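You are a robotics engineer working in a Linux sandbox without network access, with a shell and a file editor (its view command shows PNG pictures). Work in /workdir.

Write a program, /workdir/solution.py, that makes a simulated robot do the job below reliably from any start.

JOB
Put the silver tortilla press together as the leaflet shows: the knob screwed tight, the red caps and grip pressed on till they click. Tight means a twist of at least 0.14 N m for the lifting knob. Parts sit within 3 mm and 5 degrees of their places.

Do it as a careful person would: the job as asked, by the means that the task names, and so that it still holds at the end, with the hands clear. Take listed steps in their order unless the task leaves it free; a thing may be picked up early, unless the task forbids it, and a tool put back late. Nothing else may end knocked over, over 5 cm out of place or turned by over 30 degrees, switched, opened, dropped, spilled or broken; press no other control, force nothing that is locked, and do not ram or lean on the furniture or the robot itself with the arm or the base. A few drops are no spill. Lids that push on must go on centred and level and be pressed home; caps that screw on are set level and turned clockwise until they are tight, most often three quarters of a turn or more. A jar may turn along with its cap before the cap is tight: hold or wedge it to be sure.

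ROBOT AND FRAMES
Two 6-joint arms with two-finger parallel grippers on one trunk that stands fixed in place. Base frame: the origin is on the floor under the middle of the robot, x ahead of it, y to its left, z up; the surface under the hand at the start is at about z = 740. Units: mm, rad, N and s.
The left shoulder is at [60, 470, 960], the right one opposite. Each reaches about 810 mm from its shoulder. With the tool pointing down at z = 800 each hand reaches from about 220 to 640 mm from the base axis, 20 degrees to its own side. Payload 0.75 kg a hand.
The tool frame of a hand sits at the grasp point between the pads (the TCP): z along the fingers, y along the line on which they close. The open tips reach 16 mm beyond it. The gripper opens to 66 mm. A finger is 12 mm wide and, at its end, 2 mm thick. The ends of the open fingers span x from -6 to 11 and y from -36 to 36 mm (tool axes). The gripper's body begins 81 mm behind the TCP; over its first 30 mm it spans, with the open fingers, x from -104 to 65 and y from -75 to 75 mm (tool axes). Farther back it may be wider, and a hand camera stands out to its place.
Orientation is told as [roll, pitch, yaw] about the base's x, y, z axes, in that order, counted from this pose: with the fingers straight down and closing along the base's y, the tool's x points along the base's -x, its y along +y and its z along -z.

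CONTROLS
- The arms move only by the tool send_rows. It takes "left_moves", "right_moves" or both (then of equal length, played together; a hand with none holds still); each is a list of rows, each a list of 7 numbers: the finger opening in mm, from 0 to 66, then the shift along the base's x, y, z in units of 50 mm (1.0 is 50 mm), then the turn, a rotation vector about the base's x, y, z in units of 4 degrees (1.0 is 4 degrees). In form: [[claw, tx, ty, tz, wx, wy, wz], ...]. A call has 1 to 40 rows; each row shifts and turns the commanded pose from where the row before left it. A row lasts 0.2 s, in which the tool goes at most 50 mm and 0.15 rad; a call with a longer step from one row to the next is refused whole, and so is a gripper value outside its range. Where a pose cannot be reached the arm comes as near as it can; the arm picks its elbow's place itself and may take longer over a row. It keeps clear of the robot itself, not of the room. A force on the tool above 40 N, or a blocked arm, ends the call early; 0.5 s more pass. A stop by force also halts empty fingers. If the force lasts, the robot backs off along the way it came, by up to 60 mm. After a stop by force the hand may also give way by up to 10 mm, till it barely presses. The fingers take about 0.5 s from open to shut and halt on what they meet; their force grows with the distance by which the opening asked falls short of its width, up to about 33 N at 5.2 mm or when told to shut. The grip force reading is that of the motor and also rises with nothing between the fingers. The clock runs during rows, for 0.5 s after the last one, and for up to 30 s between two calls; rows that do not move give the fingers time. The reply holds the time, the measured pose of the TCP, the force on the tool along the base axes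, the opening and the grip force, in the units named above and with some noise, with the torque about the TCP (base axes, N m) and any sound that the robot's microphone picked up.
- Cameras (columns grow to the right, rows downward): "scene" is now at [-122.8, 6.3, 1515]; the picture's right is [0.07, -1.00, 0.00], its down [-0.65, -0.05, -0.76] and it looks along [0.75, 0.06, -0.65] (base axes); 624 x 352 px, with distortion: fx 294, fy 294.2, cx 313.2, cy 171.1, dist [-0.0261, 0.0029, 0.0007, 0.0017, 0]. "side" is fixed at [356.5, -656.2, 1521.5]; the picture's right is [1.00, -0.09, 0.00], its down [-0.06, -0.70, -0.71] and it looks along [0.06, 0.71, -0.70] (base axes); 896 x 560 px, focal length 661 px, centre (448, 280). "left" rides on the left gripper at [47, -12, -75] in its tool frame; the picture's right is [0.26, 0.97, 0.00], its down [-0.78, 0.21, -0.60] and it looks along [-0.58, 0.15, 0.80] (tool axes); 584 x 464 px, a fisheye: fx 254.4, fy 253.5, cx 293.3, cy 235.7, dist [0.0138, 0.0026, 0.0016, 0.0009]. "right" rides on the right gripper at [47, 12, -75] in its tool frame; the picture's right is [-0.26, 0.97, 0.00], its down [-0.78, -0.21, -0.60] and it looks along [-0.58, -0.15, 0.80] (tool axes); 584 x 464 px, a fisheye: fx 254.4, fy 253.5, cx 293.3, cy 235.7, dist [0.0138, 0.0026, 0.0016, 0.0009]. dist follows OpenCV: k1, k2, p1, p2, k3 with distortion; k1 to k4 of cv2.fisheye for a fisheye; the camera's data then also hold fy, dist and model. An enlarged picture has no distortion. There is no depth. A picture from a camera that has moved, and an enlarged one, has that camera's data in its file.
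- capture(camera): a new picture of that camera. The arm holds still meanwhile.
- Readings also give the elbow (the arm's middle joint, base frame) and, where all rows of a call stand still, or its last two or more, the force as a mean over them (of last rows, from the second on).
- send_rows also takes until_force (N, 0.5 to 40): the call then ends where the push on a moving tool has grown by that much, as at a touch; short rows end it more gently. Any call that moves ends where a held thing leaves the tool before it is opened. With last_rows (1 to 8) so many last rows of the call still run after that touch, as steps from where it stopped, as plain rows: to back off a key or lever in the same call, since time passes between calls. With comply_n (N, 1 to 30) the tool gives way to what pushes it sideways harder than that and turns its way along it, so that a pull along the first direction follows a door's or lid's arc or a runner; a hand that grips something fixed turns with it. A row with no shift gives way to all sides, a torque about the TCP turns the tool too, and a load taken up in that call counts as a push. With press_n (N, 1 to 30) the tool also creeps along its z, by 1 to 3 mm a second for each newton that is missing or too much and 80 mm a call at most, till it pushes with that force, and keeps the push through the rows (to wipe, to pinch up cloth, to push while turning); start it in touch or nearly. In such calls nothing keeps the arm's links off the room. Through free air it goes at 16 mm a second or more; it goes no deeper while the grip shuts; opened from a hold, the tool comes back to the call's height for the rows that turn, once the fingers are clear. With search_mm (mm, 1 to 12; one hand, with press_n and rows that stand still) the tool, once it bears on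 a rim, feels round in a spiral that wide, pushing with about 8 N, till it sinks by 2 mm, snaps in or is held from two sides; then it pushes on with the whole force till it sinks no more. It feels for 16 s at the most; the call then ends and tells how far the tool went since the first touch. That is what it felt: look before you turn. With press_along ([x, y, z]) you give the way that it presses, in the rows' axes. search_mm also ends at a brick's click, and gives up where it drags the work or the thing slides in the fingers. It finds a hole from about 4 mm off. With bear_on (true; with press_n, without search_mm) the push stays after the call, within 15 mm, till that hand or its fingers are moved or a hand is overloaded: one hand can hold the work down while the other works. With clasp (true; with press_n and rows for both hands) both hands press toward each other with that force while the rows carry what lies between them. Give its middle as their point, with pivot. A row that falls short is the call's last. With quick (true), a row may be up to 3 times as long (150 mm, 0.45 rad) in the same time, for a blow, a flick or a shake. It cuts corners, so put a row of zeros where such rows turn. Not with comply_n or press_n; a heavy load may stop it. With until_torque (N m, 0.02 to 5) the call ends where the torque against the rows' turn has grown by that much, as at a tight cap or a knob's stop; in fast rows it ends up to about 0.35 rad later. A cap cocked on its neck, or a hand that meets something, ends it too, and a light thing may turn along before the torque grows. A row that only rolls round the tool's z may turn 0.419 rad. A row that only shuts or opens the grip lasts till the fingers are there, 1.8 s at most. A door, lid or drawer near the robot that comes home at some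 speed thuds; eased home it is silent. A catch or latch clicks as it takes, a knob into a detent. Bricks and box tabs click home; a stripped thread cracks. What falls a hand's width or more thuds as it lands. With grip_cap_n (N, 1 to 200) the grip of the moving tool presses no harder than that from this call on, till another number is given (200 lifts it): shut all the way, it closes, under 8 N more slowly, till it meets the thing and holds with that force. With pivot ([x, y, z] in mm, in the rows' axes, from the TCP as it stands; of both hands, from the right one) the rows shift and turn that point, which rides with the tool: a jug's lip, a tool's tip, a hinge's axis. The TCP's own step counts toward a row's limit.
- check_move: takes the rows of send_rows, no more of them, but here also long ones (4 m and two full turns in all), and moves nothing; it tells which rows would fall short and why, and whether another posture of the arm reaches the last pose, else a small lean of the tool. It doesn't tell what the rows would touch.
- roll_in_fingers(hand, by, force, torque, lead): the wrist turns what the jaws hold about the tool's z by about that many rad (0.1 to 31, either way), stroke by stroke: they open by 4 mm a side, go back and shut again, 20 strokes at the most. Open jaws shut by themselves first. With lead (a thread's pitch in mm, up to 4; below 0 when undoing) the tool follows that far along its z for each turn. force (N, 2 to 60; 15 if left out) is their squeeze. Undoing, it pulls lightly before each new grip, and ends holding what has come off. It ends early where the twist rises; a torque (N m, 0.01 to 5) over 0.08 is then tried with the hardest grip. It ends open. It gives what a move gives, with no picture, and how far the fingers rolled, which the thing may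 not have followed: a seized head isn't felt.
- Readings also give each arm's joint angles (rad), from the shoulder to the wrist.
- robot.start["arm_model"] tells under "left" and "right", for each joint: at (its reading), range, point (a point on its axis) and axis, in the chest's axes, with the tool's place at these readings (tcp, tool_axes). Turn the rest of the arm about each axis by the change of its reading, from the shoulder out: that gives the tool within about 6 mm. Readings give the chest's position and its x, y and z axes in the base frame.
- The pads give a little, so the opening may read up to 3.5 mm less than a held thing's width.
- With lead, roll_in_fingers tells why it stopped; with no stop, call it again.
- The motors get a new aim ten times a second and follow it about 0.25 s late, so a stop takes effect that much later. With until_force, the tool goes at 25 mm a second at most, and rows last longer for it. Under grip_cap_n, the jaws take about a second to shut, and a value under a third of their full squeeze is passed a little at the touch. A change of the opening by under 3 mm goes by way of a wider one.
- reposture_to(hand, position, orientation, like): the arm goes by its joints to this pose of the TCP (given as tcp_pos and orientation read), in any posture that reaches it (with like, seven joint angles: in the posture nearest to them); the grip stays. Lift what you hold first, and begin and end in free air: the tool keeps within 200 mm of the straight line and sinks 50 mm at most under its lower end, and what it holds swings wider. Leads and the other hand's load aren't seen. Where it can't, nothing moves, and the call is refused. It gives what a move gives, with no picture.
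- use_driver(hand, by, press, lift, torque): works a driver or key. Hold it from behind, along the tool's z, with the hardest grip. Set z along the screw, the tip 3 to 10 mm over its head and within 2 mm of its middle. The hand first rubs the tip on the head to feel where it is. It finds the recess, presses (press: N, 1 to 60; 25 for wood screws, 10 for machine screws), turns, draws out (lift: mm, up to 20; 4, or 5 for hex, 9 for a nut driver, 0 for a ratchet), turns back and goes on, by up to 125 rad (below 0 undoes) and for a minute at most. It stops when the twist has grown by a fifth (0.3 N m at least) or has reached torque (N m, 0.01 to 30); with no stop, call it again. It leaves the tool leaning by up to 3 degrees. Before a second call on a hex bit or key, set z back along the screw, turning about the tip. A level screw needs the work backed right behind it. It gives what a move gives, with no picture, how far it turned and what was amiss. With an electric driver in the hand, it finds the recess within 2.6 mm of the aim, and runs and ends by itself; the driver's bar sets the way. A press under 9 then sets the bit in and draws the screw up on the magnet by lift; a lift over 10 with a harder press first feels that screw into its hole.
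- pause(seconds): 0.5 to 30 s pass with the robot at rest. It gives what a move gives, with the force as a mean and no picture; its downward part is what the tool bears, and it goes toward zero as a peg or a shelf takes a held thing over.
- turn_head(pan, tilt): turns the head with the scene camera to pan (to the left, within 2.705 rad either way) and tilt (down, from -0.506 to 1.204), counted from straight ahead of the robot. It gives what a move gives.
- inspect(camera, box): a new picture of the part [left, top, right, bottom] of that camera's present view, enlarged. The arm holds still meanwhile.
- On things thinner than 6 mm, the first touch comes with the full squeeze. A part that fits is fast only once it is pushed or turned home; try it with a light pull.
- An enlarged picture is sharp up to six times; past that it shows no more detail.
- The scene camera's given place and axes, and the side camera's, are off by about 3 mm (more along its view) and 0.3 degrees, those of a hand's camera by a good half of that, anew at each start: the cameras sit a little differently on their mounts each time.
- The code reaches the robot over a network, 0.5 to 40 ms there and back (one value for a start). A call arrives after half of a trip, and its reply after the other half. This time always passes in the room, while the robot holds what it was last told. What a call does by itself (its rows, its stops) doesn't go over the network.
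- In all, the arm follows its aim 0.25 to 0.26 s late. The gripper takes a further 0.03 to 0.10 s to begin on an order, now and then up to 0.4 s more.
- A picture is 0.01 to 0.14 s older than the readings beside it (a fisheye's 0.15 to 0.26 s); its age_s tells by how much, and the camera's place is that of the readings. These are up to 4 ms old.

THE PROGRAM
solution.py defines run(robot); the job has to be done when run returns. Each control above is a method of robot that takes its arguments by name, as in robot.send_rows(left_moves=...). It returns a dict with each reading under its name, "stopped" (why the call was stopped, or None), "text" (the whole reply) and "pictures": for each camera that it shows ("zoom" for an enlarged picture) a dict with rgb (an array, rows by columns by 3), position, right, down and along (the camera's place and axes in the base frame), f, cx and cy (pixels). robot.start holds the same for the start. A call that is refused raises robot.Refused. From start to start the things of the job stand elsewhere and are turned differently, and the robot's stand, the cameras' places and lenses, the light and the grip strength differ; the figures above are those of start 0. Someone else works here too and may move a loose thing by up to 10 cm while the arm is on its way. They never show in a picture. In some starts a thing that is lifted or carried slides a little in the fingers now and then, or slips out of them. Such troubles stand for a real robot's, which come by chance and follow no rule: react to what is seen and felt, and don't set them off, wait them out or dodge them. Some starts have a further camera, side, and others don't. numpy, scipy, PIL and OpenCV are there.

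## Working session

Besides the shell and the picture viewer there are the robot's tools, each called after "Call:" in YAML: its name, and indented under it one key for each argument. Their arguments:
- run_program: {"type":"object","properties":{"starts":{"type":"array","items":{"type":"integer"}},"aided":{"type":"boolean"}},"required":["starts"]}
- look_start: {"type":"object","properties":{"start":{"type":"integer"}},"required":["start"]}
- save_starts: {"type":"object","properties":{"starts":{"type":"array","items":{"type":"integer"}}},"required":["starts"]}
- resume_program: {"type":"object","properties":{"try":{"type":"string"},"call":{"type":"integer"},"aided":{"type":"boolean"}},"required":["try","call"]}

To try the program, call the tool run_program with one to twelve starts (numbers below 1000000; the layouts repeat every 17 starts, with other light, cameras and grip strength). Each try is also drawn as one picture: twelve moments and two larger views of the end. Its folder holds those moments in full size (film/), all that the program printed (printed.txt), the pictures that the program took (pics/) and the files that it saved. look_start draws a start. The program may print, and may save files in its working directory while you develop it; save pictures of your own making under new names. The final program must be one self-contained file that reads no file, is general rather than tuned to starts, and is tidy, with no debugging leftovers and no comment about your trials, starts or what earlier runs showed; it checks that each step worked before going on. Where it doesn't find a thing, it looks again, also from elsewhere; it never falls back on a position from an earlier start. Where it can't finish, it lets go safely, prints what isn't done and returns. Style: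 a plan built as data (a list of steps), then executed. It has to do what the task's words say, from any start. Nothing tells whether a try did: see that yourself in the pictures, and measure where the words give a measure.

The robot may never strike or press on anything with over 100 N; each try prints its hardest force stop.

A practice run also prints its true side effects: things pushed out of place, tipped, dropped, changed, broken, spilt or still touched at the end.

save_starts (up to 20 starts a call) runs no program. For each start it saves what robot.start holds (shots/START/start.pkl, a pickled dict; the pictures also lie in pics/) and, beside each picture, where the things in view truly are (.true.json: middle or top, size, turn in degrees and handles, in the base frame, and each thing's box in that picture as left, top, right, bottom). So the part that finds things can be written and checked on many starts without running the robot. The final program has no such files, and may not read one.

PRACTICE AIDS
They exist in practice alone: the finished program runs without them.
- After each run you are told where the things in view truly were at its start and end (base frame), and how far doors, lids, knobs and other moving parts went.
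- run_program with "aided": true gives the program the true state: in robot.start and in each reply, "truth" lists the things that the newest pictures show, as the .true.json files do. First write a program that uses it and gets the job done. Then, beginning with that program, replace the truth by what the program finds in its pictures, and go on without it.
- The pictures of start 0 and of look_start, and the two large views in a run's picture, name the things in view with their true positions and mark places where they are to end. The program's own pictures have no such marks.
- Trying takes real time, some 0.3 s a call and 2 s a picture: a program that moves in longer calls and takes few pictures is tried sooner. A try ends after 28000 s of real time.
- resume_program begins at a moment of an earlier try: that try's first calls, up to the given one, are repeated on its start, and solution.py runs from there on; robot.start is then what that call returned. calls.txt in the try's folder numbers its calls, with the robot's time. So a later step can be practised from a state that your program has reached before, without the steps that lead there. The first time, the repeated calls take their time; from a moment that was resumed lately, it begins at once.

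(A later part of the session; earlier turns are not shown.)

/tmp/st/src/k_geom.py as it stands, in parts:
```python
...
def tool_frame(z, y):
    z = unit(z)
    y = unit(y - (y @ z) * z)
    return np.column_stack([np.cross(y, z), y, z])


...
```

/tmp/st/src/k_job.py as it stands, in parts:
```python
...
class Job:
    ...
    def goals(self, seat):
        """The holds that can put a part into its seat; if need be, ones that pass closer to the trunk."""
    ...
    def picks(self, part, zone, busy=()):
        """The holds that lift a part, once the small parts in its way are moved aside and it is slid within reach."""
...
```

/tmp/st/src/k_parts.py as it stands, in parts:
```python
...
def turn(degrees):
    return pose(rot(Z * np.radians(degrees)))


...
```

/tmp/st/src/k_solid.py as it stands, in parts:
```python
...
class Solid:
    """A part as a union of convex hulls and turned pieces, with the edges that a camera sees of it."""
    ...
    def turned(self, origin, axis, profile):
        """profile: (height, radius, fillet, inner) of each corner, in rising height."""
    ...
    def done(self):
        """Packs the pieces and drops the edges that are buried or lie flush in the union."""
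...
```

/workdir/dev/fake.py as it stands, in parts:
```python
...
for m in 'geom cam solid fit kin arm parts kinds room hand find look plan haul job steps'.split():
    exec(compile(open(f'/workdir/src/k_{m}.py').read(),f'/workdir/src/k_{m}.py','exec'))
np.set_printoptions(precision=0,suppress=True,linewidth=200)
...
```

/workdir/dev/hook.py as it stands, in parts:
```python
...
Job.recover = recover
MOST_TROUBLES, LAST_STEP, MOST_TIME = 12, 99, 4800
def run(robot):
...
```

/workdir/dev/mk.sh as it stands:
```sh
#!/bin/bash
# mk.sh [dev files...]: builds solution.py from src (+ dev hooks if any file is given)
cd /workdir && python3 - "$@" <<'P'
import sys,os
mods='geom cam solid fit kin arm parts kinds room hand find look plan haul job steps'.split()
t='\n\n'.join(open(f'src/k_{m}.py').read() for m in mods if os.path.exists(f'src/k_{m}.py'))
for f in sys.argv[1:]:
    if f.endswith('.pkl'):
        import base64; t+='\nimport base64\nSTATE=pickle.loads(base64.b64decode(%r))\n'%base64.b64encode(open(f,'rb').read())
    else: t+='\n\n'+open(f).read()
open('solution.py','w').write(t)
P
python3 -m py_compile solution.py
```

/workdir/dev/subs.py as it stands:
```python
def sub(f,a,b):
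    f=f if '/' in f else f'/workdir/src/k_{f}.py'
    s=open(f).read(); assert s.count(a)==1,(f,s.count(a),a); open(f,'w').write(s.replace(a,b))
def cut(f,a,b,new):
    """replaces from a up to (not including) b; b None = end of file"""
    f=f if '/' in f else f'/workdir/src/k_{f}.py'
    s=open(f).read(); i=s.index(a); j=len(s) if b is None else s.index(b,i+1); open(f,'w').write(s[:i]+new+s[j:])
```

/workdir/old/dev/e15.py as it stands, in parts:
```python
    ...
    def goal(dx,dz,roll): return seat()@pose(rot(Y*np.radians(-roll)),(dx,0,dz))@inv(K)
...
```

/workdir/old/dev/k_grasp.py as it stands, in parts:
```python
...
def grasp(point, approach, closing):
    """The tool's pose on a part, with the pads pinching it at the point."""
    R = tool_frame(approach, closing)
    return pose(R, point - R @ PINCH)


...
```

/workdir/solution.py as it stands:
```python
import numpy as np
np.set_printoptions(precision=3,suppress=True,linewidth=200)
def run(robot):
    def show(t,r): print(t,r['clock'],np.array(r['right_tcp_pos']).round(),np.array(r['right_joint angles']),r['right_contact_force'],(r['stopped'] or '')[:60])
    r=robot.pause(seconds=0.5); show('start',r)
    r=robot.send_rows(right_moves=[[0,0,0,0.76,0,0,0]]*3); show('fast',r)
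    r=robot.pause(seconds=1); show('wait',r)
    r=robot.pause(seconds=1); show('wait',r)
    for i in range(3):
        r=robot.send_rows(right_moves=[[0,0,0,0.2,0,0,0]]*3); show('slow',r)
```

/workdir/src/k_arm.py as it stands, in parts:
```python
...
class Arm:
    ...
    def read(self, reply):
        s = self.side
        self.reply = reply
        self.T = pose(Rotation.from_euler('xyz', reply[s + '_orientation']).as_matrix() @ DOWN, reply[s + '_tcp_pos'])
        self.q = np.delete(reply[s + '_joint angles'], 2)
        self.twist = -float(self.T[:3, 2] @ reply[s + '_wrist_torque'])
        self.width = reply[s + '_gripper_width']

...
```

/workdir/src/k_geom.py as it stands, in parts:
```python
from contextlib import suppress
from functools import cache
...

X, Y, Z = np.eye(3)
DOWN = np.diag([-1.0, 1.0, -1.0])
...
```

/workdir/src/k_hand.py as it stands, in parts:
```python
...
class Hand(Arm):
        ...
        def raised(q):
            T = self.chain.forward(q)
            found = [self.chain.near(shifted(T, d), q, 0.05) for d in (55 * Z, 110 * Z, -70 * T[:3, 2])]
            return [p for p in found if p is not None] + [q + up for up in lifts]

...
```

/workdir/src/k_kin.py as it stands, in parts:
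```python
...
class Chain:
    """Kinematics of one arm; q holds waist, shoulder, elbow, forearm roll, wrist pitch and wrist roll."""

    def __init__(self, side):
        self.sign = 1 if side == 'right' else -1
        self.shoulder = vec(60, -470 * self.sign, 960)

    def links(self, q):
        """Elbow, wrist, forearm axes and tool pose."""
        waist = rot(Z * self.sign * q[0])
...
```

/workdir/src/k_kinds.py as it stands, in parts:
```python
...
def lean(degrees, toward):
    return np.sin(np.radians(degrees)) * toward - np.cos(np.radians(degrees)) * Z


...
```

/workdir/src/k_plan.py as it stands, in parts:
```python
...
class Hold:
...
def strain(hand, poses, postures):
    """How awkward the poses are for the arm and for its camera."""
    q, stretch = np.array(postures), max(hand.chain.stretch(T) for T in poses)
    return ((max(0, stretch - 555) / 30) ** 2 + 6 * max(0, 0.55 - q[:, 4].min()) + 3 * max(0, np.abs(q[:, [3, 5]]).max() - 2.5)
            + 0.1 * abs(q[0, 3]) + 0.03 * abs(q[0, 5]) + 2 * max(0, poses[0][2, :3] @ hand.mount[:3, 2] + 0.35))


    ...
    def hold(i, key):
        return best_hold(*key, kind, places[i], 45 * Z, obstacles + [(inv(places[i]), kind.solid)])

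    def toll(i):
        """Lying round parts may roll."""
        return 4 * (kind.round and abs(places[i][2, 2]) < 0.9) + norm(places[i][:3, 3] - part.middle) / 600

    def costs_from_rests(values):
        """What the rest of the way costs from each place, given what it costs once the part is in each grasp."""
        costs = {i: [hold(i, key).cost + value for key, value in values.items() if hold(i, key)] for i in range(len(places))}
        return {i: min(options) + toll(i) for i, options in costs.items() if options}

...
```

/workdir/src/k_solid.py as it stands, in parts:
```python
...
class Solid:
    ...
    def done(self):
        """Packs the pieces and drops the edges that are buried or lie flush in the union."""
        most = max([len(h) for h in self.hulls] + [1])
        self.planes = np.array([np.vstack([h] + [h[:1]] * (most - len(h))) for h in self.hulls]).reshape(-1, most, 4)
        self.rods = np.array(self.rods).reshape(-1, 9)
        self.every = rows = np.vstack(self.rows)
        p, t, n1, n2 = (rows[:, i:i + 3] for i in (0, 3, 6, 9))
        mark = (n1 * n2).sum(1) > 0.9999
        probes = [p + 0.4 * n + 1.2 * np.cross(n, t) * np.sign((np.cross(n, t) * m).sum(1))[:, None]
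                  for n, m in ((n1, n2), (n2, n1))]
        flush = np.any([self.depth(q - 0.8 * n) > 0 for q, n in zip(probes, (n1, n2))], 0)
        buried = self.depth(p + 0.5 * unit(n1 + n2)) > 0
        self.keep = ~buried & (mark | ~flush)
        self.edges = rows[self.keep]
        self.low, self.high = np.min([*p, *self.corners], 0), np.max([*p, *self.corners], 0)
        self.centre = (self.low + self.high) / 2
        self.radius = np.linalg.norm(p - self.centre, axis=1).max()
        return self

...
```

```bash
cd /workdir; cat src/k_find.py; cat src/k_parts.py
```

```text
def find_board(view):
    """The pose of the blue board in a picture of the whole bench, or None."""
    c = view.level(0)
    blue = (c[..., 2] - c[..., 0] > 22) & (c[..., 2] > c[..., 1])
    _, labels, stats, _ = cv2.connectedComponentsWithStats(blue.astype(np.uint8))
    for label in 1 + np.argsort(-stats[1:, 4])[:3]:
        uv = np.argwhere(labels == label)[:, ::-1]
        middle, size, angle = cv2.minAreaRect(view.on_level(uv, BOARD_TOP)[:, :2].astype(np.float32))
        if abs(min(size) - 335) < 30 and abs(max(size) - 785) < 40:
            yaw = np.radians(angle + 90 * (size[0] > size[1]))
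            board = Frame(pose(rot(Z * wrap(2 * yaw) / 2), (*middle, 0)), (10, 10, 0, 0, 0, 0.03), solid=BOARD)
            fit([(view, Frame(view.T))], [board], reach=8.0, finest=2.5)
            return board.T


def riding(body, riders):
    """Copies of the parts that ride on a part, placed on a trial frame of it."""
    return [Frame(T, parent=body, solid=solid) for T, solid in riders]


def peaks(view, kind, stands, places, blockers, riders, level, count, spacing):
    """The poses, out of the stands at the places, whose edges fit the picture best; each with its score."""
    camera = Frame(view.T)
    places = places[view.inside(view.project(places), 3)]
    cells = np.unique((places[:, :2] - places[:, :2].min(0, initial=1e4)) // 260, axis=0, return_inverse=True)[1].ravel()
    scores = np.zeros((len(stands), len(places)))
    for cell in set(cells):
        some = places[cells == cell]
        middle = some.mean(0)
        for row, T in zip(scores, stands):
            body = Frame(shifted(T, middle), solid=kind.solid)
            row[cells == cell] = sweep_scores(view, camera, body, blockers + riding(body, riders), some - middle, level,
                                              100 if spacing else 160)
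    found = []
    while len(found) < count and scores.max(initial=0) > 0.03:
        i, j = np.unravel_index(scores.argmax(), scores.shape)
        found.append((scores[i, j], shifted(stands[i], places[j])))
        if spacing:
            scores[:, np.linalg.norm(places - places[j], axis=1) < spacing] = 0
        else:
            scores[[k for k, T in enumerate(stands) if norm(T[:3, :3] - stands[i][:3, :3]) < 0.5]] = 0
    return found


def toned(view, camera, solid, T, blockers):
    """The share of a red, dark or grey piece at T that shows its tone in the picture."""
    if solid.tone == 'any':
        return 1.0
    middle = solid.centre * Z
    core = middle + (solid.edges[:, :3] - middle) * np.resize((0.3, 0.55, 0.8), len(solid.edges))[:, None]
    for other in blockers:
        back = inv(other.world)
        core = core[~other.solid.hides(apply(back @ T, core), apply(back, camera.world[:3, 3]))]
    if len(core) < 10:
        return 0.0

    def values(tone, points):
        return view.sample(view.level(0, tone), view.pixels(apply(inv(camera.world) @ T, points))[None])[0]

    if solid.tone == 'red':
        return (values('red', core) > 40).mean()
    shows = values('any', core) @ (-1, 0, 1) < 28
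    if solid.tone == 'dark':
        shows &= values('dark', core) > np.percentile(values('dark', 3.2 * core - 2.2 * middle), 25) + 40
    return shows.mean()


def upside_down(view, cap):
    """Whether the end that a cap shows to the camera is the other one than its pose has there; its mouth is darker."""
    M = inv(view.T) @ cap.world
    eye = apply(inv(M), np.zeros(3))
    height = 0.0 if eye[2] < 9 else cap.solid.high[2]
    if abs(unit(eye - height * Z)[2]) < 0.38:
        return False
    disc = grid(X, Y, 8, 1.0)
    r = np.linalg.norm(disc, axis=1)
    red = view.sample(view.level(0)[..., 0], view.pixels(apply(M, disc + height * Z))[None])[0]
    return (np.percentile(red[r < 5.5], 12) < 0.87 * np.median(red[(r > 6) & (r < 8.5)])) == (height > 0)


def turned_over(part):
    """The pose of a round part with its ends swapped."""
    return part.T @ pose(rot(X * np.pi), part.solid.high[2] * Z)


def examine(view, room, part, guess, hidden_by=()):
    """The part's best resting pose near a guess, as a frame with its score."""
    kind, camera, middle = part.kind, Frame(view.T), apply(guess, part.solid.centre)
    others = [p for p in room.parts if p.found and p is not part and not p.rides_on(part)]
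    blockers, riders = others + [room.sockets, room.board, *hidden_by], room.riders(part)
    scale = view.f[0] / norm(middle - view.T[:3, 3])
    level = int(np.clip(np.log2(np.clip(kind.solid.radius / 30, 1.1, 2.6) * scale) + 0.5, 0, 2))
    places = middle + grid(X, Y, 14 + 0.15 * kind.solid.radius, 1.3 * 2 ** level / scale)
    stands = kind.stands(np.clip(400 / kind.solid.radius, 4, 20))
    starts = []
    for z in sorted(set(room.on_floor(places)[:, 2])):
        level_places = places * (1, 1, 0) + z * Z
        fits = np.sign(z - TABLE - 6) * room.inward(level_places) > (-4 if z > TABLE or kind is BASE else 4)
        starts += peaks(view, kind, stands, level_places[fits], blockers, riders, level, 3, 0)
    tipped = [room.settled(kind, T) for _, T in sorted(starts, key=lambda start: -start[0])[:2] if kind is not BASE]
    for T in [T for T in tipped if T is not None] + [guess]:
        centre = apply(T, kind.solid.centre)
        starts += peaks(view, kind, [shifted(T, -centre)], places - middle + centre, blockers, riders, level, 1, 0)
    found = [Frame(guess, solid=kind.solid)]
    for _, T in starts:
        T = room.standing(T) if kind is BASE else T
        centre = Frame(pose(None, apply(T, kind.solid.centre)), (5, 5, 0.7, 0.02, 0.02, 0.15))
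        body = Frame(inv(centre.T) @ T, parent=centre, solid=kind.solid)
        fit([(view, camera)], [body], blockers + riding(body, riders), 2 * 2 ** level / scale, 0.5 / scale)
        body.T, body.parent = body.world, None
        p = part.points(body.T)
        beside = others if room.in_holder(kind, body.T) else others + [room.sockets]
        buried = [other.solid.depth(apply(inv(other.world), p)) > -1 for other in beside]
        buried.append((room.inward(p) > 3.5) & (p[:, 2] < BOARD_TOP - 5))
        shown = body.count / (visible_edges(view, camera, body, [])[3].sum() + 1)
        body.score *= toned(view, camera, kind.patch, body.T, blockers) ** 2 * (np.any(buried, 0).mean() < 0.08)
        body.score *= 1.0 if kind is BASE else min(1.0, shown / 0.45)
        found.append(body)
    in_holder = found[-1].score > 0.55 and room.in_holder(kind, found[-1].T)
    best = found[-1] if in_holder else max(found, key=lambda b: b.score * b.count ** 0.4)
    best.score += 0.15 * in_holder
    if kind is CAP and upside_down(view, best):
        best.T = turned_over(best)
    return best


def candidates(views, room, part):
    """Where in wide pictures the part may be, likeliest first."""
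    kind, found = part.kind, []
    stands = kind.stands({LEVER: 6, PIN: 15, BASE: 12, UPPER: 12}.get(kind, 30), (0,) if kind in (CAP, KNOB) else None)
    for view in views:
        scale = view.f[0] / max(view.T[2, 3] - TABLE, 100) / 1.25
        level = int(np.clip(np.log2(2.5 * scale) + 0.5, 0, 2))
        places = room.places(1.3 * 2 ** level / scale)
        places = places[view.inside(view.project(places), 3)]
        for back, solid in room.obstacles(part, room.trunk):
            p = apply(back, places + 15 * Z)
            places = places[(solid.depth(p) < -2.5) & ~solid.hides(p, apply(back, view.T[:3, 3]), -2.0)]
        found += peaks(view, kind, stands, places, [], room.riders(part), level, 4, 24 + 0.3 * kind.solid.radius)
    found = [T for _, T in sorted(found, key=lambda x: -x[0])]
    return [T for i, T in enumerate(found) if all(norm(apply(T - S, kind.solid.centre)) > 12 for S in found[:i])][:8]


class Head:
    """The head's camera, which finds the board and the parts on the bench."""

    def __init__(self, robot, room):
        self.robot, self.room, self.wide, self.tiles = robot, room, None, []
        self.gains = white_balance(robot.start['pictures']['scene'])

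    def view(self, picture):
        view = View(picture, self.gains)
        view.T = shifted(view.T, self.room.drift)
        return view

    def overlook(self, pan):
        """Takes a picture of the whole bench; tells whether the board is in it."""
        self.robot.turn_head(pan=pan, tilt=0.93)
        self.wide, self.tiles = self.view(self.robot.capture(camera='scene')['pictures']['scene']), []
        board = find_board(self.wide)
        if board is not None:
            self.room.lay_out(board)
        return board is not None

    def closeup(self, point, size):
        wide = self.wide
        whole = vec(wide.width, wide.height)
        half = whole / wide.height * np.clip(0.5 * size * wide.f[0] / apply(inv(wide.T), point)[2], 30, 120)
        middle = np.clip(wide.project(point), half, whole - half)
        box = np.r_[middle - half, middle + half].astype(int).tolist()
        return self.view(self.robot.inspect(camera='scene', box=box)['pictures']['zoom'])

    def guesses(self, part):
        """The board's holders for the part, then the likeliest places on the whole bench."""
        yield self.room.holders(part.kind)
        if not self.tiles:
            middle = self.room.board.T[:3, 3] + TABLE * Z
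            self.tiles = [self.closeup(middle + (x, y, 0), 340) for x in (-220, 60) for y in (-370, 0, 370)]
        for T in candidates(self.tiles, self.room, part):
            yield [T]

    def sighting(self, part, guess):
        """The part's best pose near a guess. It counts for more where the part was, for less where a hand has missed it."""
        best = examine(self.closeup(apply(guess, part.solid.centre), 2.6 * part.solid.radius), self.room, part, guess)
        middle = apply(best.T, part.solid.centre)
        misses = sum(norm(middle - place) < 20 + 0.2 * part.solid.radius for place in part.missed)
        best.score *= 0.75 ** misses if misses or norm(middle - part.middle) > 10 else 1.2
        return best

    def adopt(self, part, best, share):
        part.found = best.score > share * part.kind.score
        part.seen_close &= norm(apply(best.T, part.solid.centre) - part.middle) < 12
        if part.found and not part.seen_close:
            part.attach(None, best.T)

    def locate(self, parts):
        """Looks for the parts first where they were last seen, then everywhere for those that are not there."""
        sightings = {part: Frame(part.world) for part in parts}
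        for part in [p for p in parts if p.middle[2] > TABLE]:
            sightings[part] = self.sighting(part, part.world)
            self.adopt(part, sightings[part], 0.8)
        for part in [p for p in parts if not p.found]:
            best = sightings[part]
            for group in self.guesses(part):
                best = max([best] + [self.sighting(part, T) for T in group], key=lambda b: b.score)
                if best.score > part.kind.score:
                    break
            self.adopt(part, best, 0.65)
TABLE, BOARD_TOP = 740.0, 752.0
FORK, HINGE_Z, PIVOT_Z, DISC_Z = 110.0, 44.0, 80.0, 26.0
STUD = vec(-47.1, -35.1, 11.2)


def turn(degrees):
    return pose(rot(Z * np.radians(degrees)))


def base_solid():
    """Origin under the middle of the disc; the low fork lies along +y, the tall one along -y."""
    s = Solid(3.0).rod((0, 0, 0), Z, (16.5, DISC_Z), 86, 0.3)
    for end, height, gap in ((1, HINGE_Z, 16.3), (-1, PIVOT_Z, 8.3)):
        ear = (end * (FORK - 13), end * (FORK + 13))
        s.box((-24.2, 24.2), (end * 70, end * (FORK - 11)), (12, 24), 1.1, 0.3)
        s.box((-24.2, 24.2), ear, (12, height - 11), 1.1, 0.5)
        for k in (-1, 1):
            s.box((k * gap, k * 24.2), ear, (height - 14, height), 1.1, 0.5)
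            s.rod((0, end * FORK, height), X, sorted((k * gap, k * 24.2)), 13, 1.1, 0.6)
            s.ring(vec(k * 24.2, end * FORK, height), k * X, 5.8).ring(vec(k * gap, end * FORK, height), -k * X, 5.8)
            lug = [(80.6, 25), (80.6, 27.7), (83.6, 30.7), (85.6, 30.7), (85.6, 25)]
            s.prism((-12, 12), lug, 0.3, 0.4, turn(90 - 90 * end + 50 * k))
            s.turned((k * 56, end * 56, 0), Z, [(0, 9, 0.3, 1), (3, 9, 0, 1), (16.5, 8, 0, 0)])
    return s.done()


def lower_solid():
    """Origin under the middle of the disc; the tabs stand on the x axis."""
    s = Solid(3.0).rod((0, 0, 0), Z, (0, 5), 80, 0.4, 0.6)
    for k in (-1, 1):
        s.box((k * 70, k * 103.1), (-14, 14), (0, 5), 0.5, 0.4)
        s.box((k * 91, k * 103.1), (-14, 14), (4, 27.7), 2.4, 0.4)
    return s.done()


def upper_solid():
    """Origin under the middle of the disc; the rib runs along y to the knuckle."""
    s = Solid(3.0).turned((0, 0, 0), Z, [(0, 80, 0.8, 0.5), (6.6, 80, 2.3, 0.4)])
    s.prism((-5.8, 5.8), [(-74.1, 5.6), (-74.1, 30), (-65.5, 40), (35, 40), (71.7, 14), (71.7, 5.6)], 1, 0.6)
    s.box((-16.1, 16.1), (71, 105.4), (4.7, 15.2), 1.2, 0.5).rod((0, 110.4, 11.7), X, (-16, 16), 10.9, 0.5, 0.7)
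    for k in (-1, 1):
        s.ring(vec(k * 16, 110.4, 11.7), k * X, 5.8)
    s.rod(STUD * (1, 1, 0), Z, (5.6, STUD[2]), 11, 0.2, 1)
    return s.turned(STUD, Z, [(-1, 3, 0, 0), (10.9, 3, 0, 0.5), (11.9, 2, 0, 0.5)]).done()


def lever_solid():
    """Origin in the eye, whose hole runs along x; the bar runs along y to the tang."""
    s = Solid(6.0).box((-6.9, 6.9), (7, 164.5), (-6.9, 6.9), 1.0, 0.5)
    s.step = 3.0
    s.turned((0, 0, 0), Y, [(163.5, 5.5, 0, 0), (198.5, 5.5, 0, 0.5), (200, 4, 0, 0.5)])
    s.step = 1.2
    for k in (-1, 1):
        s.ring(vec(k * 8, 0, 0), k * X, 5.8).crease(vec(-5.5, 8.5, k * 6.9), vec(5.5, 8.5, k * 6.9), unit((0, 0.4, k)))
    return s.rod((0, 0, 0), X, (-8, 8), 10.9, 0.5, 0.7).done()


def pin_solid():
    """This and the other round parts have their origin at the end that goes on first, and z towards the other end."""
    s = Solid(1.6).turned((0, 0, 0), Z, [(0, 2.8, 0, 0.3), (1.5, 4, 0, 0.3)] + [(h, 4, 0, 0) for h in (16, 31, 46, 61)])
    return s.rod((0, 0, 0), Z, (60, 80), 10.9, 0.6, 0.2).done()


def cap_solid():
    return Solid(1.6, 'red').turned((0, 0, 0), Z, [(0, 10.9, 0.8, 0), (18, 10.9, 1.75, 0)]).done()


def grip_solid():
    return Solid(2.0, 'red').turned((0, 0, 0), Z, [(0, 11.75, 0.8, 0), (26, 11.92, 0, 0), (52, 12.08, 0, 0), (78, 12.25, 6, 0)]).done()


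def knob_solid():
    s = Solid(1.6, 'dark').rod((0, 0, 0), Z, (0, 16), 9, 0.5, 0)
    return s.turned((0, 0, 0), Z, [(15, 14.8, 1, 0), (27, 14.8, 2.7, 0)]).done()


def finger_solid(k):
    """The space that one finger of the shut hand hides, in the tool's frame."""
    corners = ((-6.5, 19, 4), (8, 19, 4), (-31, -50, 21), (27, -45, 21))
    s = Solid(20.0).hull([(x, k * ((17 - z) * 0.085 + y), z) for x, z, thick in corners for y in (-1.2, thick)])
    return s.box((-36, 30), (k * 4, k * 32), (-75, -48)).done()


def palm_solid():
    s = Solid(50.0).box((-26, 34), (-77, 77), (-104, -79)).box((-112, -20), (-25, 25), (-148, -97))
    return s.rod((0, 0, 0), Z, (-235, -100), 38).done()


def block(xs, ys, zs):
    return Solid(300.0).box(xs, ys, zs).done()
```

```bash
cd /workdir; dev/mk.sh; python3 - <<'E'
import ast,collections
s=open('solution.py').read(); t=ast.parse(s)
uses=collections.Counter()
for n in ast.walk(t):
    if isinstance(n,ast.Name) and isinstance(n.ctx,ast.Load): uses[n.id]+=1
    if isinstance(n,ast.Attribute) and isinstance(n.ctx,ast.Load): uses[n.attr]+=1
defs=set()
for n in ast.walk(t):
    if isinstance(n,(ast.FunctionDef,ast.ClassDef)): defs.add(n.name)
    if isinstance(n,ast.Name) and isinstance(n.ctx,ast.Store): defs.add(n.id)
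    if isinstance(n,ast.Attribute) and isinstance(n.ctx,ast.Store): defs.add(n.attr)
    if isinstance(n,ast.alias): defs.add(n.asname or n.name)
print('unused',[d for d in defs if not uses[d]])
for f in ast.walk(t):
    if isinstance(f,ast.FunctionDef):
        loads={n.id for n in ast.walk(f) if isinstance(n,ast.Name) and isinstance(n.ctx,ast.Load)}
        st={n.id for n in ast.walk(f) if isinstance(n,ast.Name) and isinstance(n.ctx,ast.Store)}|{a.arg for a in f.args.args}
        u=st-loads-{'_','self'}
        if u: print(f.name,u)
L=s.splitlines(); print(len(L), collections.Counter(min(len(l)//5*5,150) for l in L if len(l)>120))
print([l for l in L if '#' in l])
E
awk 'length>130{print FILENAME": "FNR": "$0}' src/*.py; cat src/k_fit.py | grep -n '^def \|^class \|^[A-Z]'; (for n in 1 3; do python3 dev/fake.py $n > /tmp/fake$n.txt 2>&1 & done; wait; tail -n 2 /tmp/fake1.txt /tmp/fake3.txt)
```

```text
unused ['_', 'every', 'run']
bring_near {'seat'}
check {'seat'}
2952 Counter({120: 21, 125: 11, 130: 8, 135: 4, 145: 1})
[]
src/k_hand.py: 87:         ways += [[a, *via, b] for a in raised(self.q) for b in raised(goal) for via in ([], [(a + b) / 2 + lifts[1]], [self.home])]
src/k_haul.py: 59:         self.cost = 2 + 3 * raised + (np.abs(move) + 60 * np.abs(swing)) / 150 + (wring / 500) ** 4 + np.maximum(out - 560, 0) / 30
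src/k_kinds.py: 59:              [g for roll in (0, 14, -14) for point, width in ((vec(0, 12, 27), 11.6), (vec(0, -58, 26), 11.6), (vec(0, 110, 13), 32))
src/k_parts.py: 69:     return Solid(2.0, 'red').turned((0, 0, 0), Z, [(0, 11.75, 0.8, 0), (26, 11.92, 0, 0), (52, 12.08, 0, 0), (78, 12.25, 6, 0)]).done()
src/k_plan.py: 38:                 options.append((strain(hand, poses, postures) + grasp.cost + max(0, burden - 490) / 8 * (reach < np.inf), i, postures))
src/k_plan.py: 200:     onward = costs_from_rests({key: goal.cost for key, goal in goals.items()}) if goals else {i: toll(i) for i in range(len(places))}
src/k_plan.py: 202:         ways = [(picks[key].cost + hold(i, key).cost + cost, i, key) for i, cost in onward.items() for key in picks if hold(i, key)]
src/k_plan.py: 225:         self.grasps = {g: slants[g.slant] if slants else 0 for g in kind.grasps if not g.cost and (not slants or g.slant in slants)}
src/k_plan.py: 231:     return Seat(PIN, BASE_SEAT, pose(rot(Y * -np.pi / 2), (35.8, y, z)), (1.5, 1.5, 3, 0.03, 0.03, 0), 80, 60, {-48: 4, -60: 0.7, -75: 0},
src/k_plan.py: 236:     return Seat(CAP, pin, pose(rot(X * np.pi), 11.3 * Z), (0.5, 0.5, 3, 0.01, 0.01, 0), 36, 11.5, {a: max(abs(a) - 40, 0) / 8 for a in SLANTS[:7]},
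src/k_plan.py: 280:         for R in (tool_frame(lean(tilt, side), np.cross(Z, side)) @ rot(Z * k * np.pi / 2) for tilt in (15, 35, 55) for k in range(4)):
src/k_steps.py: 1: PECKS = [0 * Z, 0 * Z] + [r * turn(a)[:3, 0] for r, first in ((2.6, 0), (4.6, 0), (3.6, 45)) for a in first + vec(0, 180, 90, 270)]
1:class Frame:
22:def visible_edges(view, camera, body, blockers):
39:class Match:
102:def adjust(matches, frames, reach, sure=False):
120:def loose_frames(shots, bodies):
124:def fit(shots, bodies, blockers=(), reach=6.0, finest=0.25):
141:def sweep_scores(view, camera, body, blockers, shifts, level, most=160):
156:def grid(u, v, span, step):
161:def swung(body, w):
167:def likely_poses(view, eye, body, blockers, span, turns, carried):
192:def seek(view, camera, body, blockers, span, turns):
214:def track(shots, bodies, blockers, sought, span):
==> /tmp/fake1.txt <==
The tortilla press is put together.
== 1: cpu 50 sim 766 looks 165  | L grip(363,168,3) s48 c0.9 ->(344,319,-90 t90) | L knob(378,43,3) s0 c0.4 ->(284,220,-30) | R cap(379,-119,-5) s0 c0.3 ->(345,-180,45) | R upper(560,-53,-90) s40 c2.6 drag(430,-64,-65) ->(306,-299,180) | R pin(501,-189,7) s-60 c0.4 ->(285,34,-60 t83) | L pin(285,34,-60 t83) s90 c0.3 ->(423,361,90 t83) | R pin(441,-189,9) s-60 c0.4 ->(270,20,-30 t83) | L pin(270,20,-30 t83) s-90 c0.5 ->(429,241,30 t83) | L base(564,161,-90) s-15 c0.4 | L lower(632,358,-175) s0 c0.5 =>c0.4 w | R upper(306,-299,180) s30 c1.0 =>c7.4 rho541 w | L pin(423,361,90 t83) s-75 c0.4 =>c0.3 w | R cap(345,-180,45) s-40 c0.8 =>c1.2 w | L knob(284,220,-30) s0 c0.3 =>c0.3 | L lever(489,520,179) s0 c0.3 | L pin(429,241,30 t83) s-75 c0.4 =>c0.3 w | R cap(535,-269,10) s-20 c0.4 =>c2.8 w | L grip(344,319,-90 t90) s90 c0.3 [r lever y79 s0 c0.4] =>c0.7 w [l grip y0 s115 c0.4]

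==> /tmp/fake3.txt <==
The tortilla press is put together.
== 3: cpu 36 sim 715 looks 150  | R cap(416,-180,13) s-40 c0.4 ->(294,145,-75) | R upper(633,-147,-89) s40 c3.1 drag(439,-67,-64) ->(369,-316,-150) | L base(620,96,91) s0 c1.9 | L lower(694,337,-89) s-30 c0.9 =>c0.7 w | R upper(369,-316,-150) s-30 c0.4 =>c0.4 rho486 w | R pin(514,-285,9) s-60 c0.5 =>c1.1 w | L cap(294,145,-75) s40 c0.6 =>c1.7 w | R knob(490,-229,-8) s0 c0.3 =>c0.3 | L lever(555,431,-179) s0 c0.3 ->(272,38,-60) | R lever(272,38,-60) s15 c0.7 ->(324,-237,30) | R lever(324,-237,30) s-15 c0.7 | R pin(574,-285,8) s-60 c0.5 =>c1.1 w | R cap(651,-336,-106 t90) s-75 c3.3 ->(226,44,-0 t90) | L cap(226,44,0 t90) s-48 c2.1 =>c2.1 w | L grip(438,271,-6) s75 c2.3 [r lever y79 s0 c0.3] =>c0.7 w [r grip y0 s-90 c0.3]
```

```bash
cd /workdir; cp solution.py /tmp/before_tidy.py; awk 'length>124 && length<=130{print FILENAME": "FNR": "$0}' src/*.py; python3 - <<'E'
exec(open('/workdir/dev/subs.py').read())
sub('solid','self.every = rows = np','rows = np')
sub('hand','''        ways += [[a, *via, b] for a in raised(self.q) for b in raised(goal) for via in ([], [(a + b) / 2 + lifts[1]], [self.home])]
''','''        ways += [[a, *via, b] for a in raised(self.q) for b in raised(goal)
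                 for via in ([], [(a + b) / 2 + lifts[1]], [self.home])]
''')
sub('haul','''        self.cost = 2 + 3 * raised + (np.abs(move) + 60 * np.abs(swing)) / 150 + (wring / 500) ** 4 + np.maximum(out - 560, 0) / 30
''','''        self.cost = (2 + 3 * raised + (np.abs(move) + 60 * np.abs(swing)) / 150 + (wring / 500) ** 4
                     + np.maximum(out - 560, 0) / 30)
''')
sub('kinds','''             [g for roll in (0, 14, -14) for point, width in ((vec(0, 12, 27), 11.6), (vec(0, -58, 26), 11.6), (vec(0, 110, 13), 32))
''','''             [g for roll in (0, 14, -14)
              for point, width in ((vec(0, 12, 27), 11.6), (vec(0, -58, 26), 11.6), (vec(0, 110, 13), 32))
''')
sub('parts','''    return Solid(2.0, 'red').turned((0, 0, 0), Z, [(0, 11.75, 0.8, 0), (26, 11.92, 0, 0), (52, 12.08, 0, 0), (78, 12.25, 6, 0)]).done()
''','''    profile = [(0, 11.75, 0.8, 0), (26, 11.92, 0, 0), (52, 12.08, 0, 0), (78, 12.25, 6, 0)]
    return Solid(2.0, 'red').turned((0, 0, 0), Z, profile).done()
''')
sub('plan','''                options.append((strain(hand, poses, postures) + grasp.cost + max(0, burden - 490) / 8 * (reach < np.inf), i, postures))
''','''                cost = strain(hand, poses, postures) + grasp.cost + max(0, burden - 490) / 8 * (reach < np.inf)
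                options.append((cost, i, postures))
''')
sub('plan','''    onward = costs_from_rests({key: goal.cost for key, goal in goals.items()}) if goals else {i: toll(i) for i in range(len(places))}
''','''    if goals:
        onward = costs_from_rests({key: goal.cost for key, goal in goals.items()})
    else:
        onward = {i: toll(i) for i in range(len(places))}
''')
sub('plan','''        ways = [(picks[key].cost + hold(i, key).cost + cost, i, key) for i, cost in onward.items() for key in picks if hold(i, key)]
''','''        ways = [(picks[key].cost + hold(i, key).cost + cost, i, key)
                for i, cost in onward.items() for key in picks if hold(i, key)]
''')
sub('plan','''        self.grasps = {g: slants[g.slant] if slants else 0 for g in kind.grasps if not g.cost and (not slants or g.slant in slants)}
''','''        self.grasps = {g: slants[g.slant] if slants else 0
                       for g in kind.grasps if not g.cost and (not slants or g.slant in slants)}
''')
sub('plan','''(1.5, 1.5, 3, 0.03, 0.03, 0), 80, 60, {-48: 4, -60: 0.7, -75: 0},
                views=''','''(1.5, 1.5, 3, 0.03, 0.03, 0), 80, 60,
                {-48: 4, -60: 0.7, -75: 0}, views=''')
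sub('plan','''36, 11.5, {a: max(abs(a) - 40, 0) / 8 for a in SLANTS[:7]},
                backed=''','''36, 11.5,
                {a: max(abs(a) - 40, 0) / 8 for a in SLANTS[:7]}, backed=''')
sub('plan','''        for R in (tool_frame(lean(tilt, side), np.cross(Z, side)) @ rot(Z * k * np.pi / 2) for tilt in (15, 35, 55) for k in range(4)):
''','''        for R in (tool_frame(lean(tilt, side), np.cross(Z, side)) @ rot(Z * k * np.pi / 2)
                  for tilt in (15, 35, 55) for k in range(4)):
''')
sub('steps','''PECKS = [0 * Z, 0 * Z] + [r * turn(a)[:3, 0] for r, first in ((2.6, 0), (4.6, 0), (3.6, 45)) for a in first + vec(0, 180, 90, 270)]
''','''PECKS = [0 * Z, 0 * Z] + [r * turn(a)[:3, 0] for r, first in ((2.6, 0), (4.6, 0), (3.6, 45))
                          for a in first + vec(0, 180, 90, 270)]
''')
heads=dict(cam='Cameras',solid='Shapes',fit='Fitting shapes to pictures',kin='Kinematics',arm='Joint control',
 parts='The shapes of the parts and of the hands',kinds='The sorts of parts and their grasps',room='The room',hand='Moving a hand through the room',
 find='Finding parts on the bench',look='Close looks with the hand cameras',plan='Planning grasps, rests and seats',
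 haul='Planning where the base is to stand and how it gets there',job='Moving parts about',steps='The steps of the assembly')
for m,h in heads.items():
    f=f'/workdir/src/k_{m}.py'; s=open(f).read(); open(f,'w').write(f'# ---- {h} ----\n\n'+s)
sub('geom','from contextlib import suppress','''"""Puts the tortilla press together with two arms.

The head's camera finds the parts by their edges; the hands' cameras then measure fingers and parts against each
other at every grasp and fit. PLAN, near the end, lists the steps. Each step checks its result and, after trouble,
is tried again from a new survey of the bench. Units are mm, rad and N; poses are 4 x 4 matrices.
"""
from contextlib import suppress''')
sub('geom','X, Y, Z = np.eye(3)','# ---- Geometry ----\n\nX, Y, Z = np.eye(3)')
E
sed -i 's/MOST_TIME = 12, 99, 4800/MOST_TIME = 12, 99, 5100/' dev/hook.py; dev/mk.sh; python3 - <<'E'
import ast,difflib
a,b=(ast.unparse(ast.parse(open(f).read())).splitlines() for f in('/tmp/before_tidy.py','/workdir/solution.py'))
print('\n'.join(l[:170] for l in difflib.unified_diff(a,b,n=0,lineterm='')))
E
```

```text
src/k_fit.py: 221:             m = seek(view, camera, body, list(bodies) + list(blockers), 18.0 if carried else span, sought[body][not carried])
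src/k_haul.py: 64:         self.cost[(wring > MOST_WRING) | (hitch.real.min(0) < 215) | (out > (600 if raised else 700)) | self.catch()] = np.inf
src/k_job.py: 186:         return [p for p in self.loose() if p.kind.round and p not in but and (socketed or not self.room.in_holder(p.kind, p.T))]
src/k_kinds.py: 57: LOWER = Kind('lower plate', lower_solid(), 1.2, 0.72, (0,), [turn(0), turn(180)], flat_grasps(vec(97, 0, 15), X, 12.1, LEANS))
src/k_look.py: 14:     spread = vec(3, 3, 1, 0.012, 0.012, 0.04) if span == NEAR else vec(4, 4, 1.5, 0.03, 0.03, min(7 / part.solid.radius, 0.2))
src/k_plan.py: 20:     return ((max(0, stretch - 555) / 30) ** 2 + 6 * max(0, 0.55 - q[:, 4].min()) + 3 * max(0, np.abs(q[:, [3, 5]]).max() - 2.5)
src/k_plan.py: 58:     found = {(hand, grasp): best_hold(hand, grasp, kind, T, way, obstacles, **options) for hand in hands for grasp in grasps}
src/k_plan.py: 115:                         and all(best_hold(hand, grasp, kind, between(T, end, s), way, beside, reach=np.inf) for s in (1, 0.5)):
src/k_plan.py: 132:                     and all_holds([hand], kind.grasps, kind, end, lift_of(part), beside + [(inv(end), kind.solid)], reach=reach):
src/k_plan.py: 197:         costs = {i: [hold(i, key).cost + value for key, value in values.items() if hold(i, key)] for i in range(len(places))}
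src/k_room.py: 4:         return np.linspace(a + r, b - r, int(np.ceil((b - a - 2 * r) / (1.4 * r) + 0.9))) if b - a > 2 * r else [(a + b) / 2]
src/k_room.py: 121:             ('jars', block((-158, -58), (-630, -460), (TABLE, 822))), ('boxes', block((-400, 200), (-1200, -615), (TABLE, 900))))]
--- 
+++ 
@@ -0,0 +1,6 @@
+"""Puts the tortilla press together with two arms.
+
+The head's camera finds the parts by their edges; the hands' cameras then measure fingers and parts against each
+other at every grasp and fit. PLAN, near the end, lists the steps. Each step checks its result and, after trouble,
+is tried again from a new survey of the bench. Units are mm, rad and N; poses are 4 x 4 matrices.
+"""
@@ -243 +249 @@
-        self.every = rows = np.vstack(self.rows)
+        rows = np.vstack(self.rows)
@@ -801 +807,2 @@
-    return Solid(2.0, 'red').turned((0, 0, 0), Z, [(0, 11.75, 0.8, 0), (26, 11.92, 0, 0), (52, 12.08, 0, 0), (78, 12.25, 6, 0)]).done()
+    profile = [(0, 11.75, 0.8, 0), (26, 11.92, 0, 0), (52, 12.08, 0, 0), (78, 12.25, 6, 0)]
+    return Solid(2.0, 'red').turned((0, 0, 0), Z, profile).done()
@@ -1562 +1569,2 @@
-                options.append((strain(hand, poses, postures) + grasp.cost + max(0, burden - 490) / 8 * (reach < np.inf), i, postures))
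+                cost = strain(hand, poses, postures) + grasp.cost + max(0, burden - 490) / 8 * (reach < np.inf)
+                options.append((cost, i, postures))
@@ -1701 +1709,4 @@
-    onward = costs_from_rests({key: goal.cost for key, goal in goals.items()}) if goals else {i: toll(i) for i in range(len(places))}
+    if goals:
+        onward = costs_from_rests({key: goal.cost for key, goal in goals.items()})
+    else:
+        onward = {i: toll(i) for i in range(len(places))}
```

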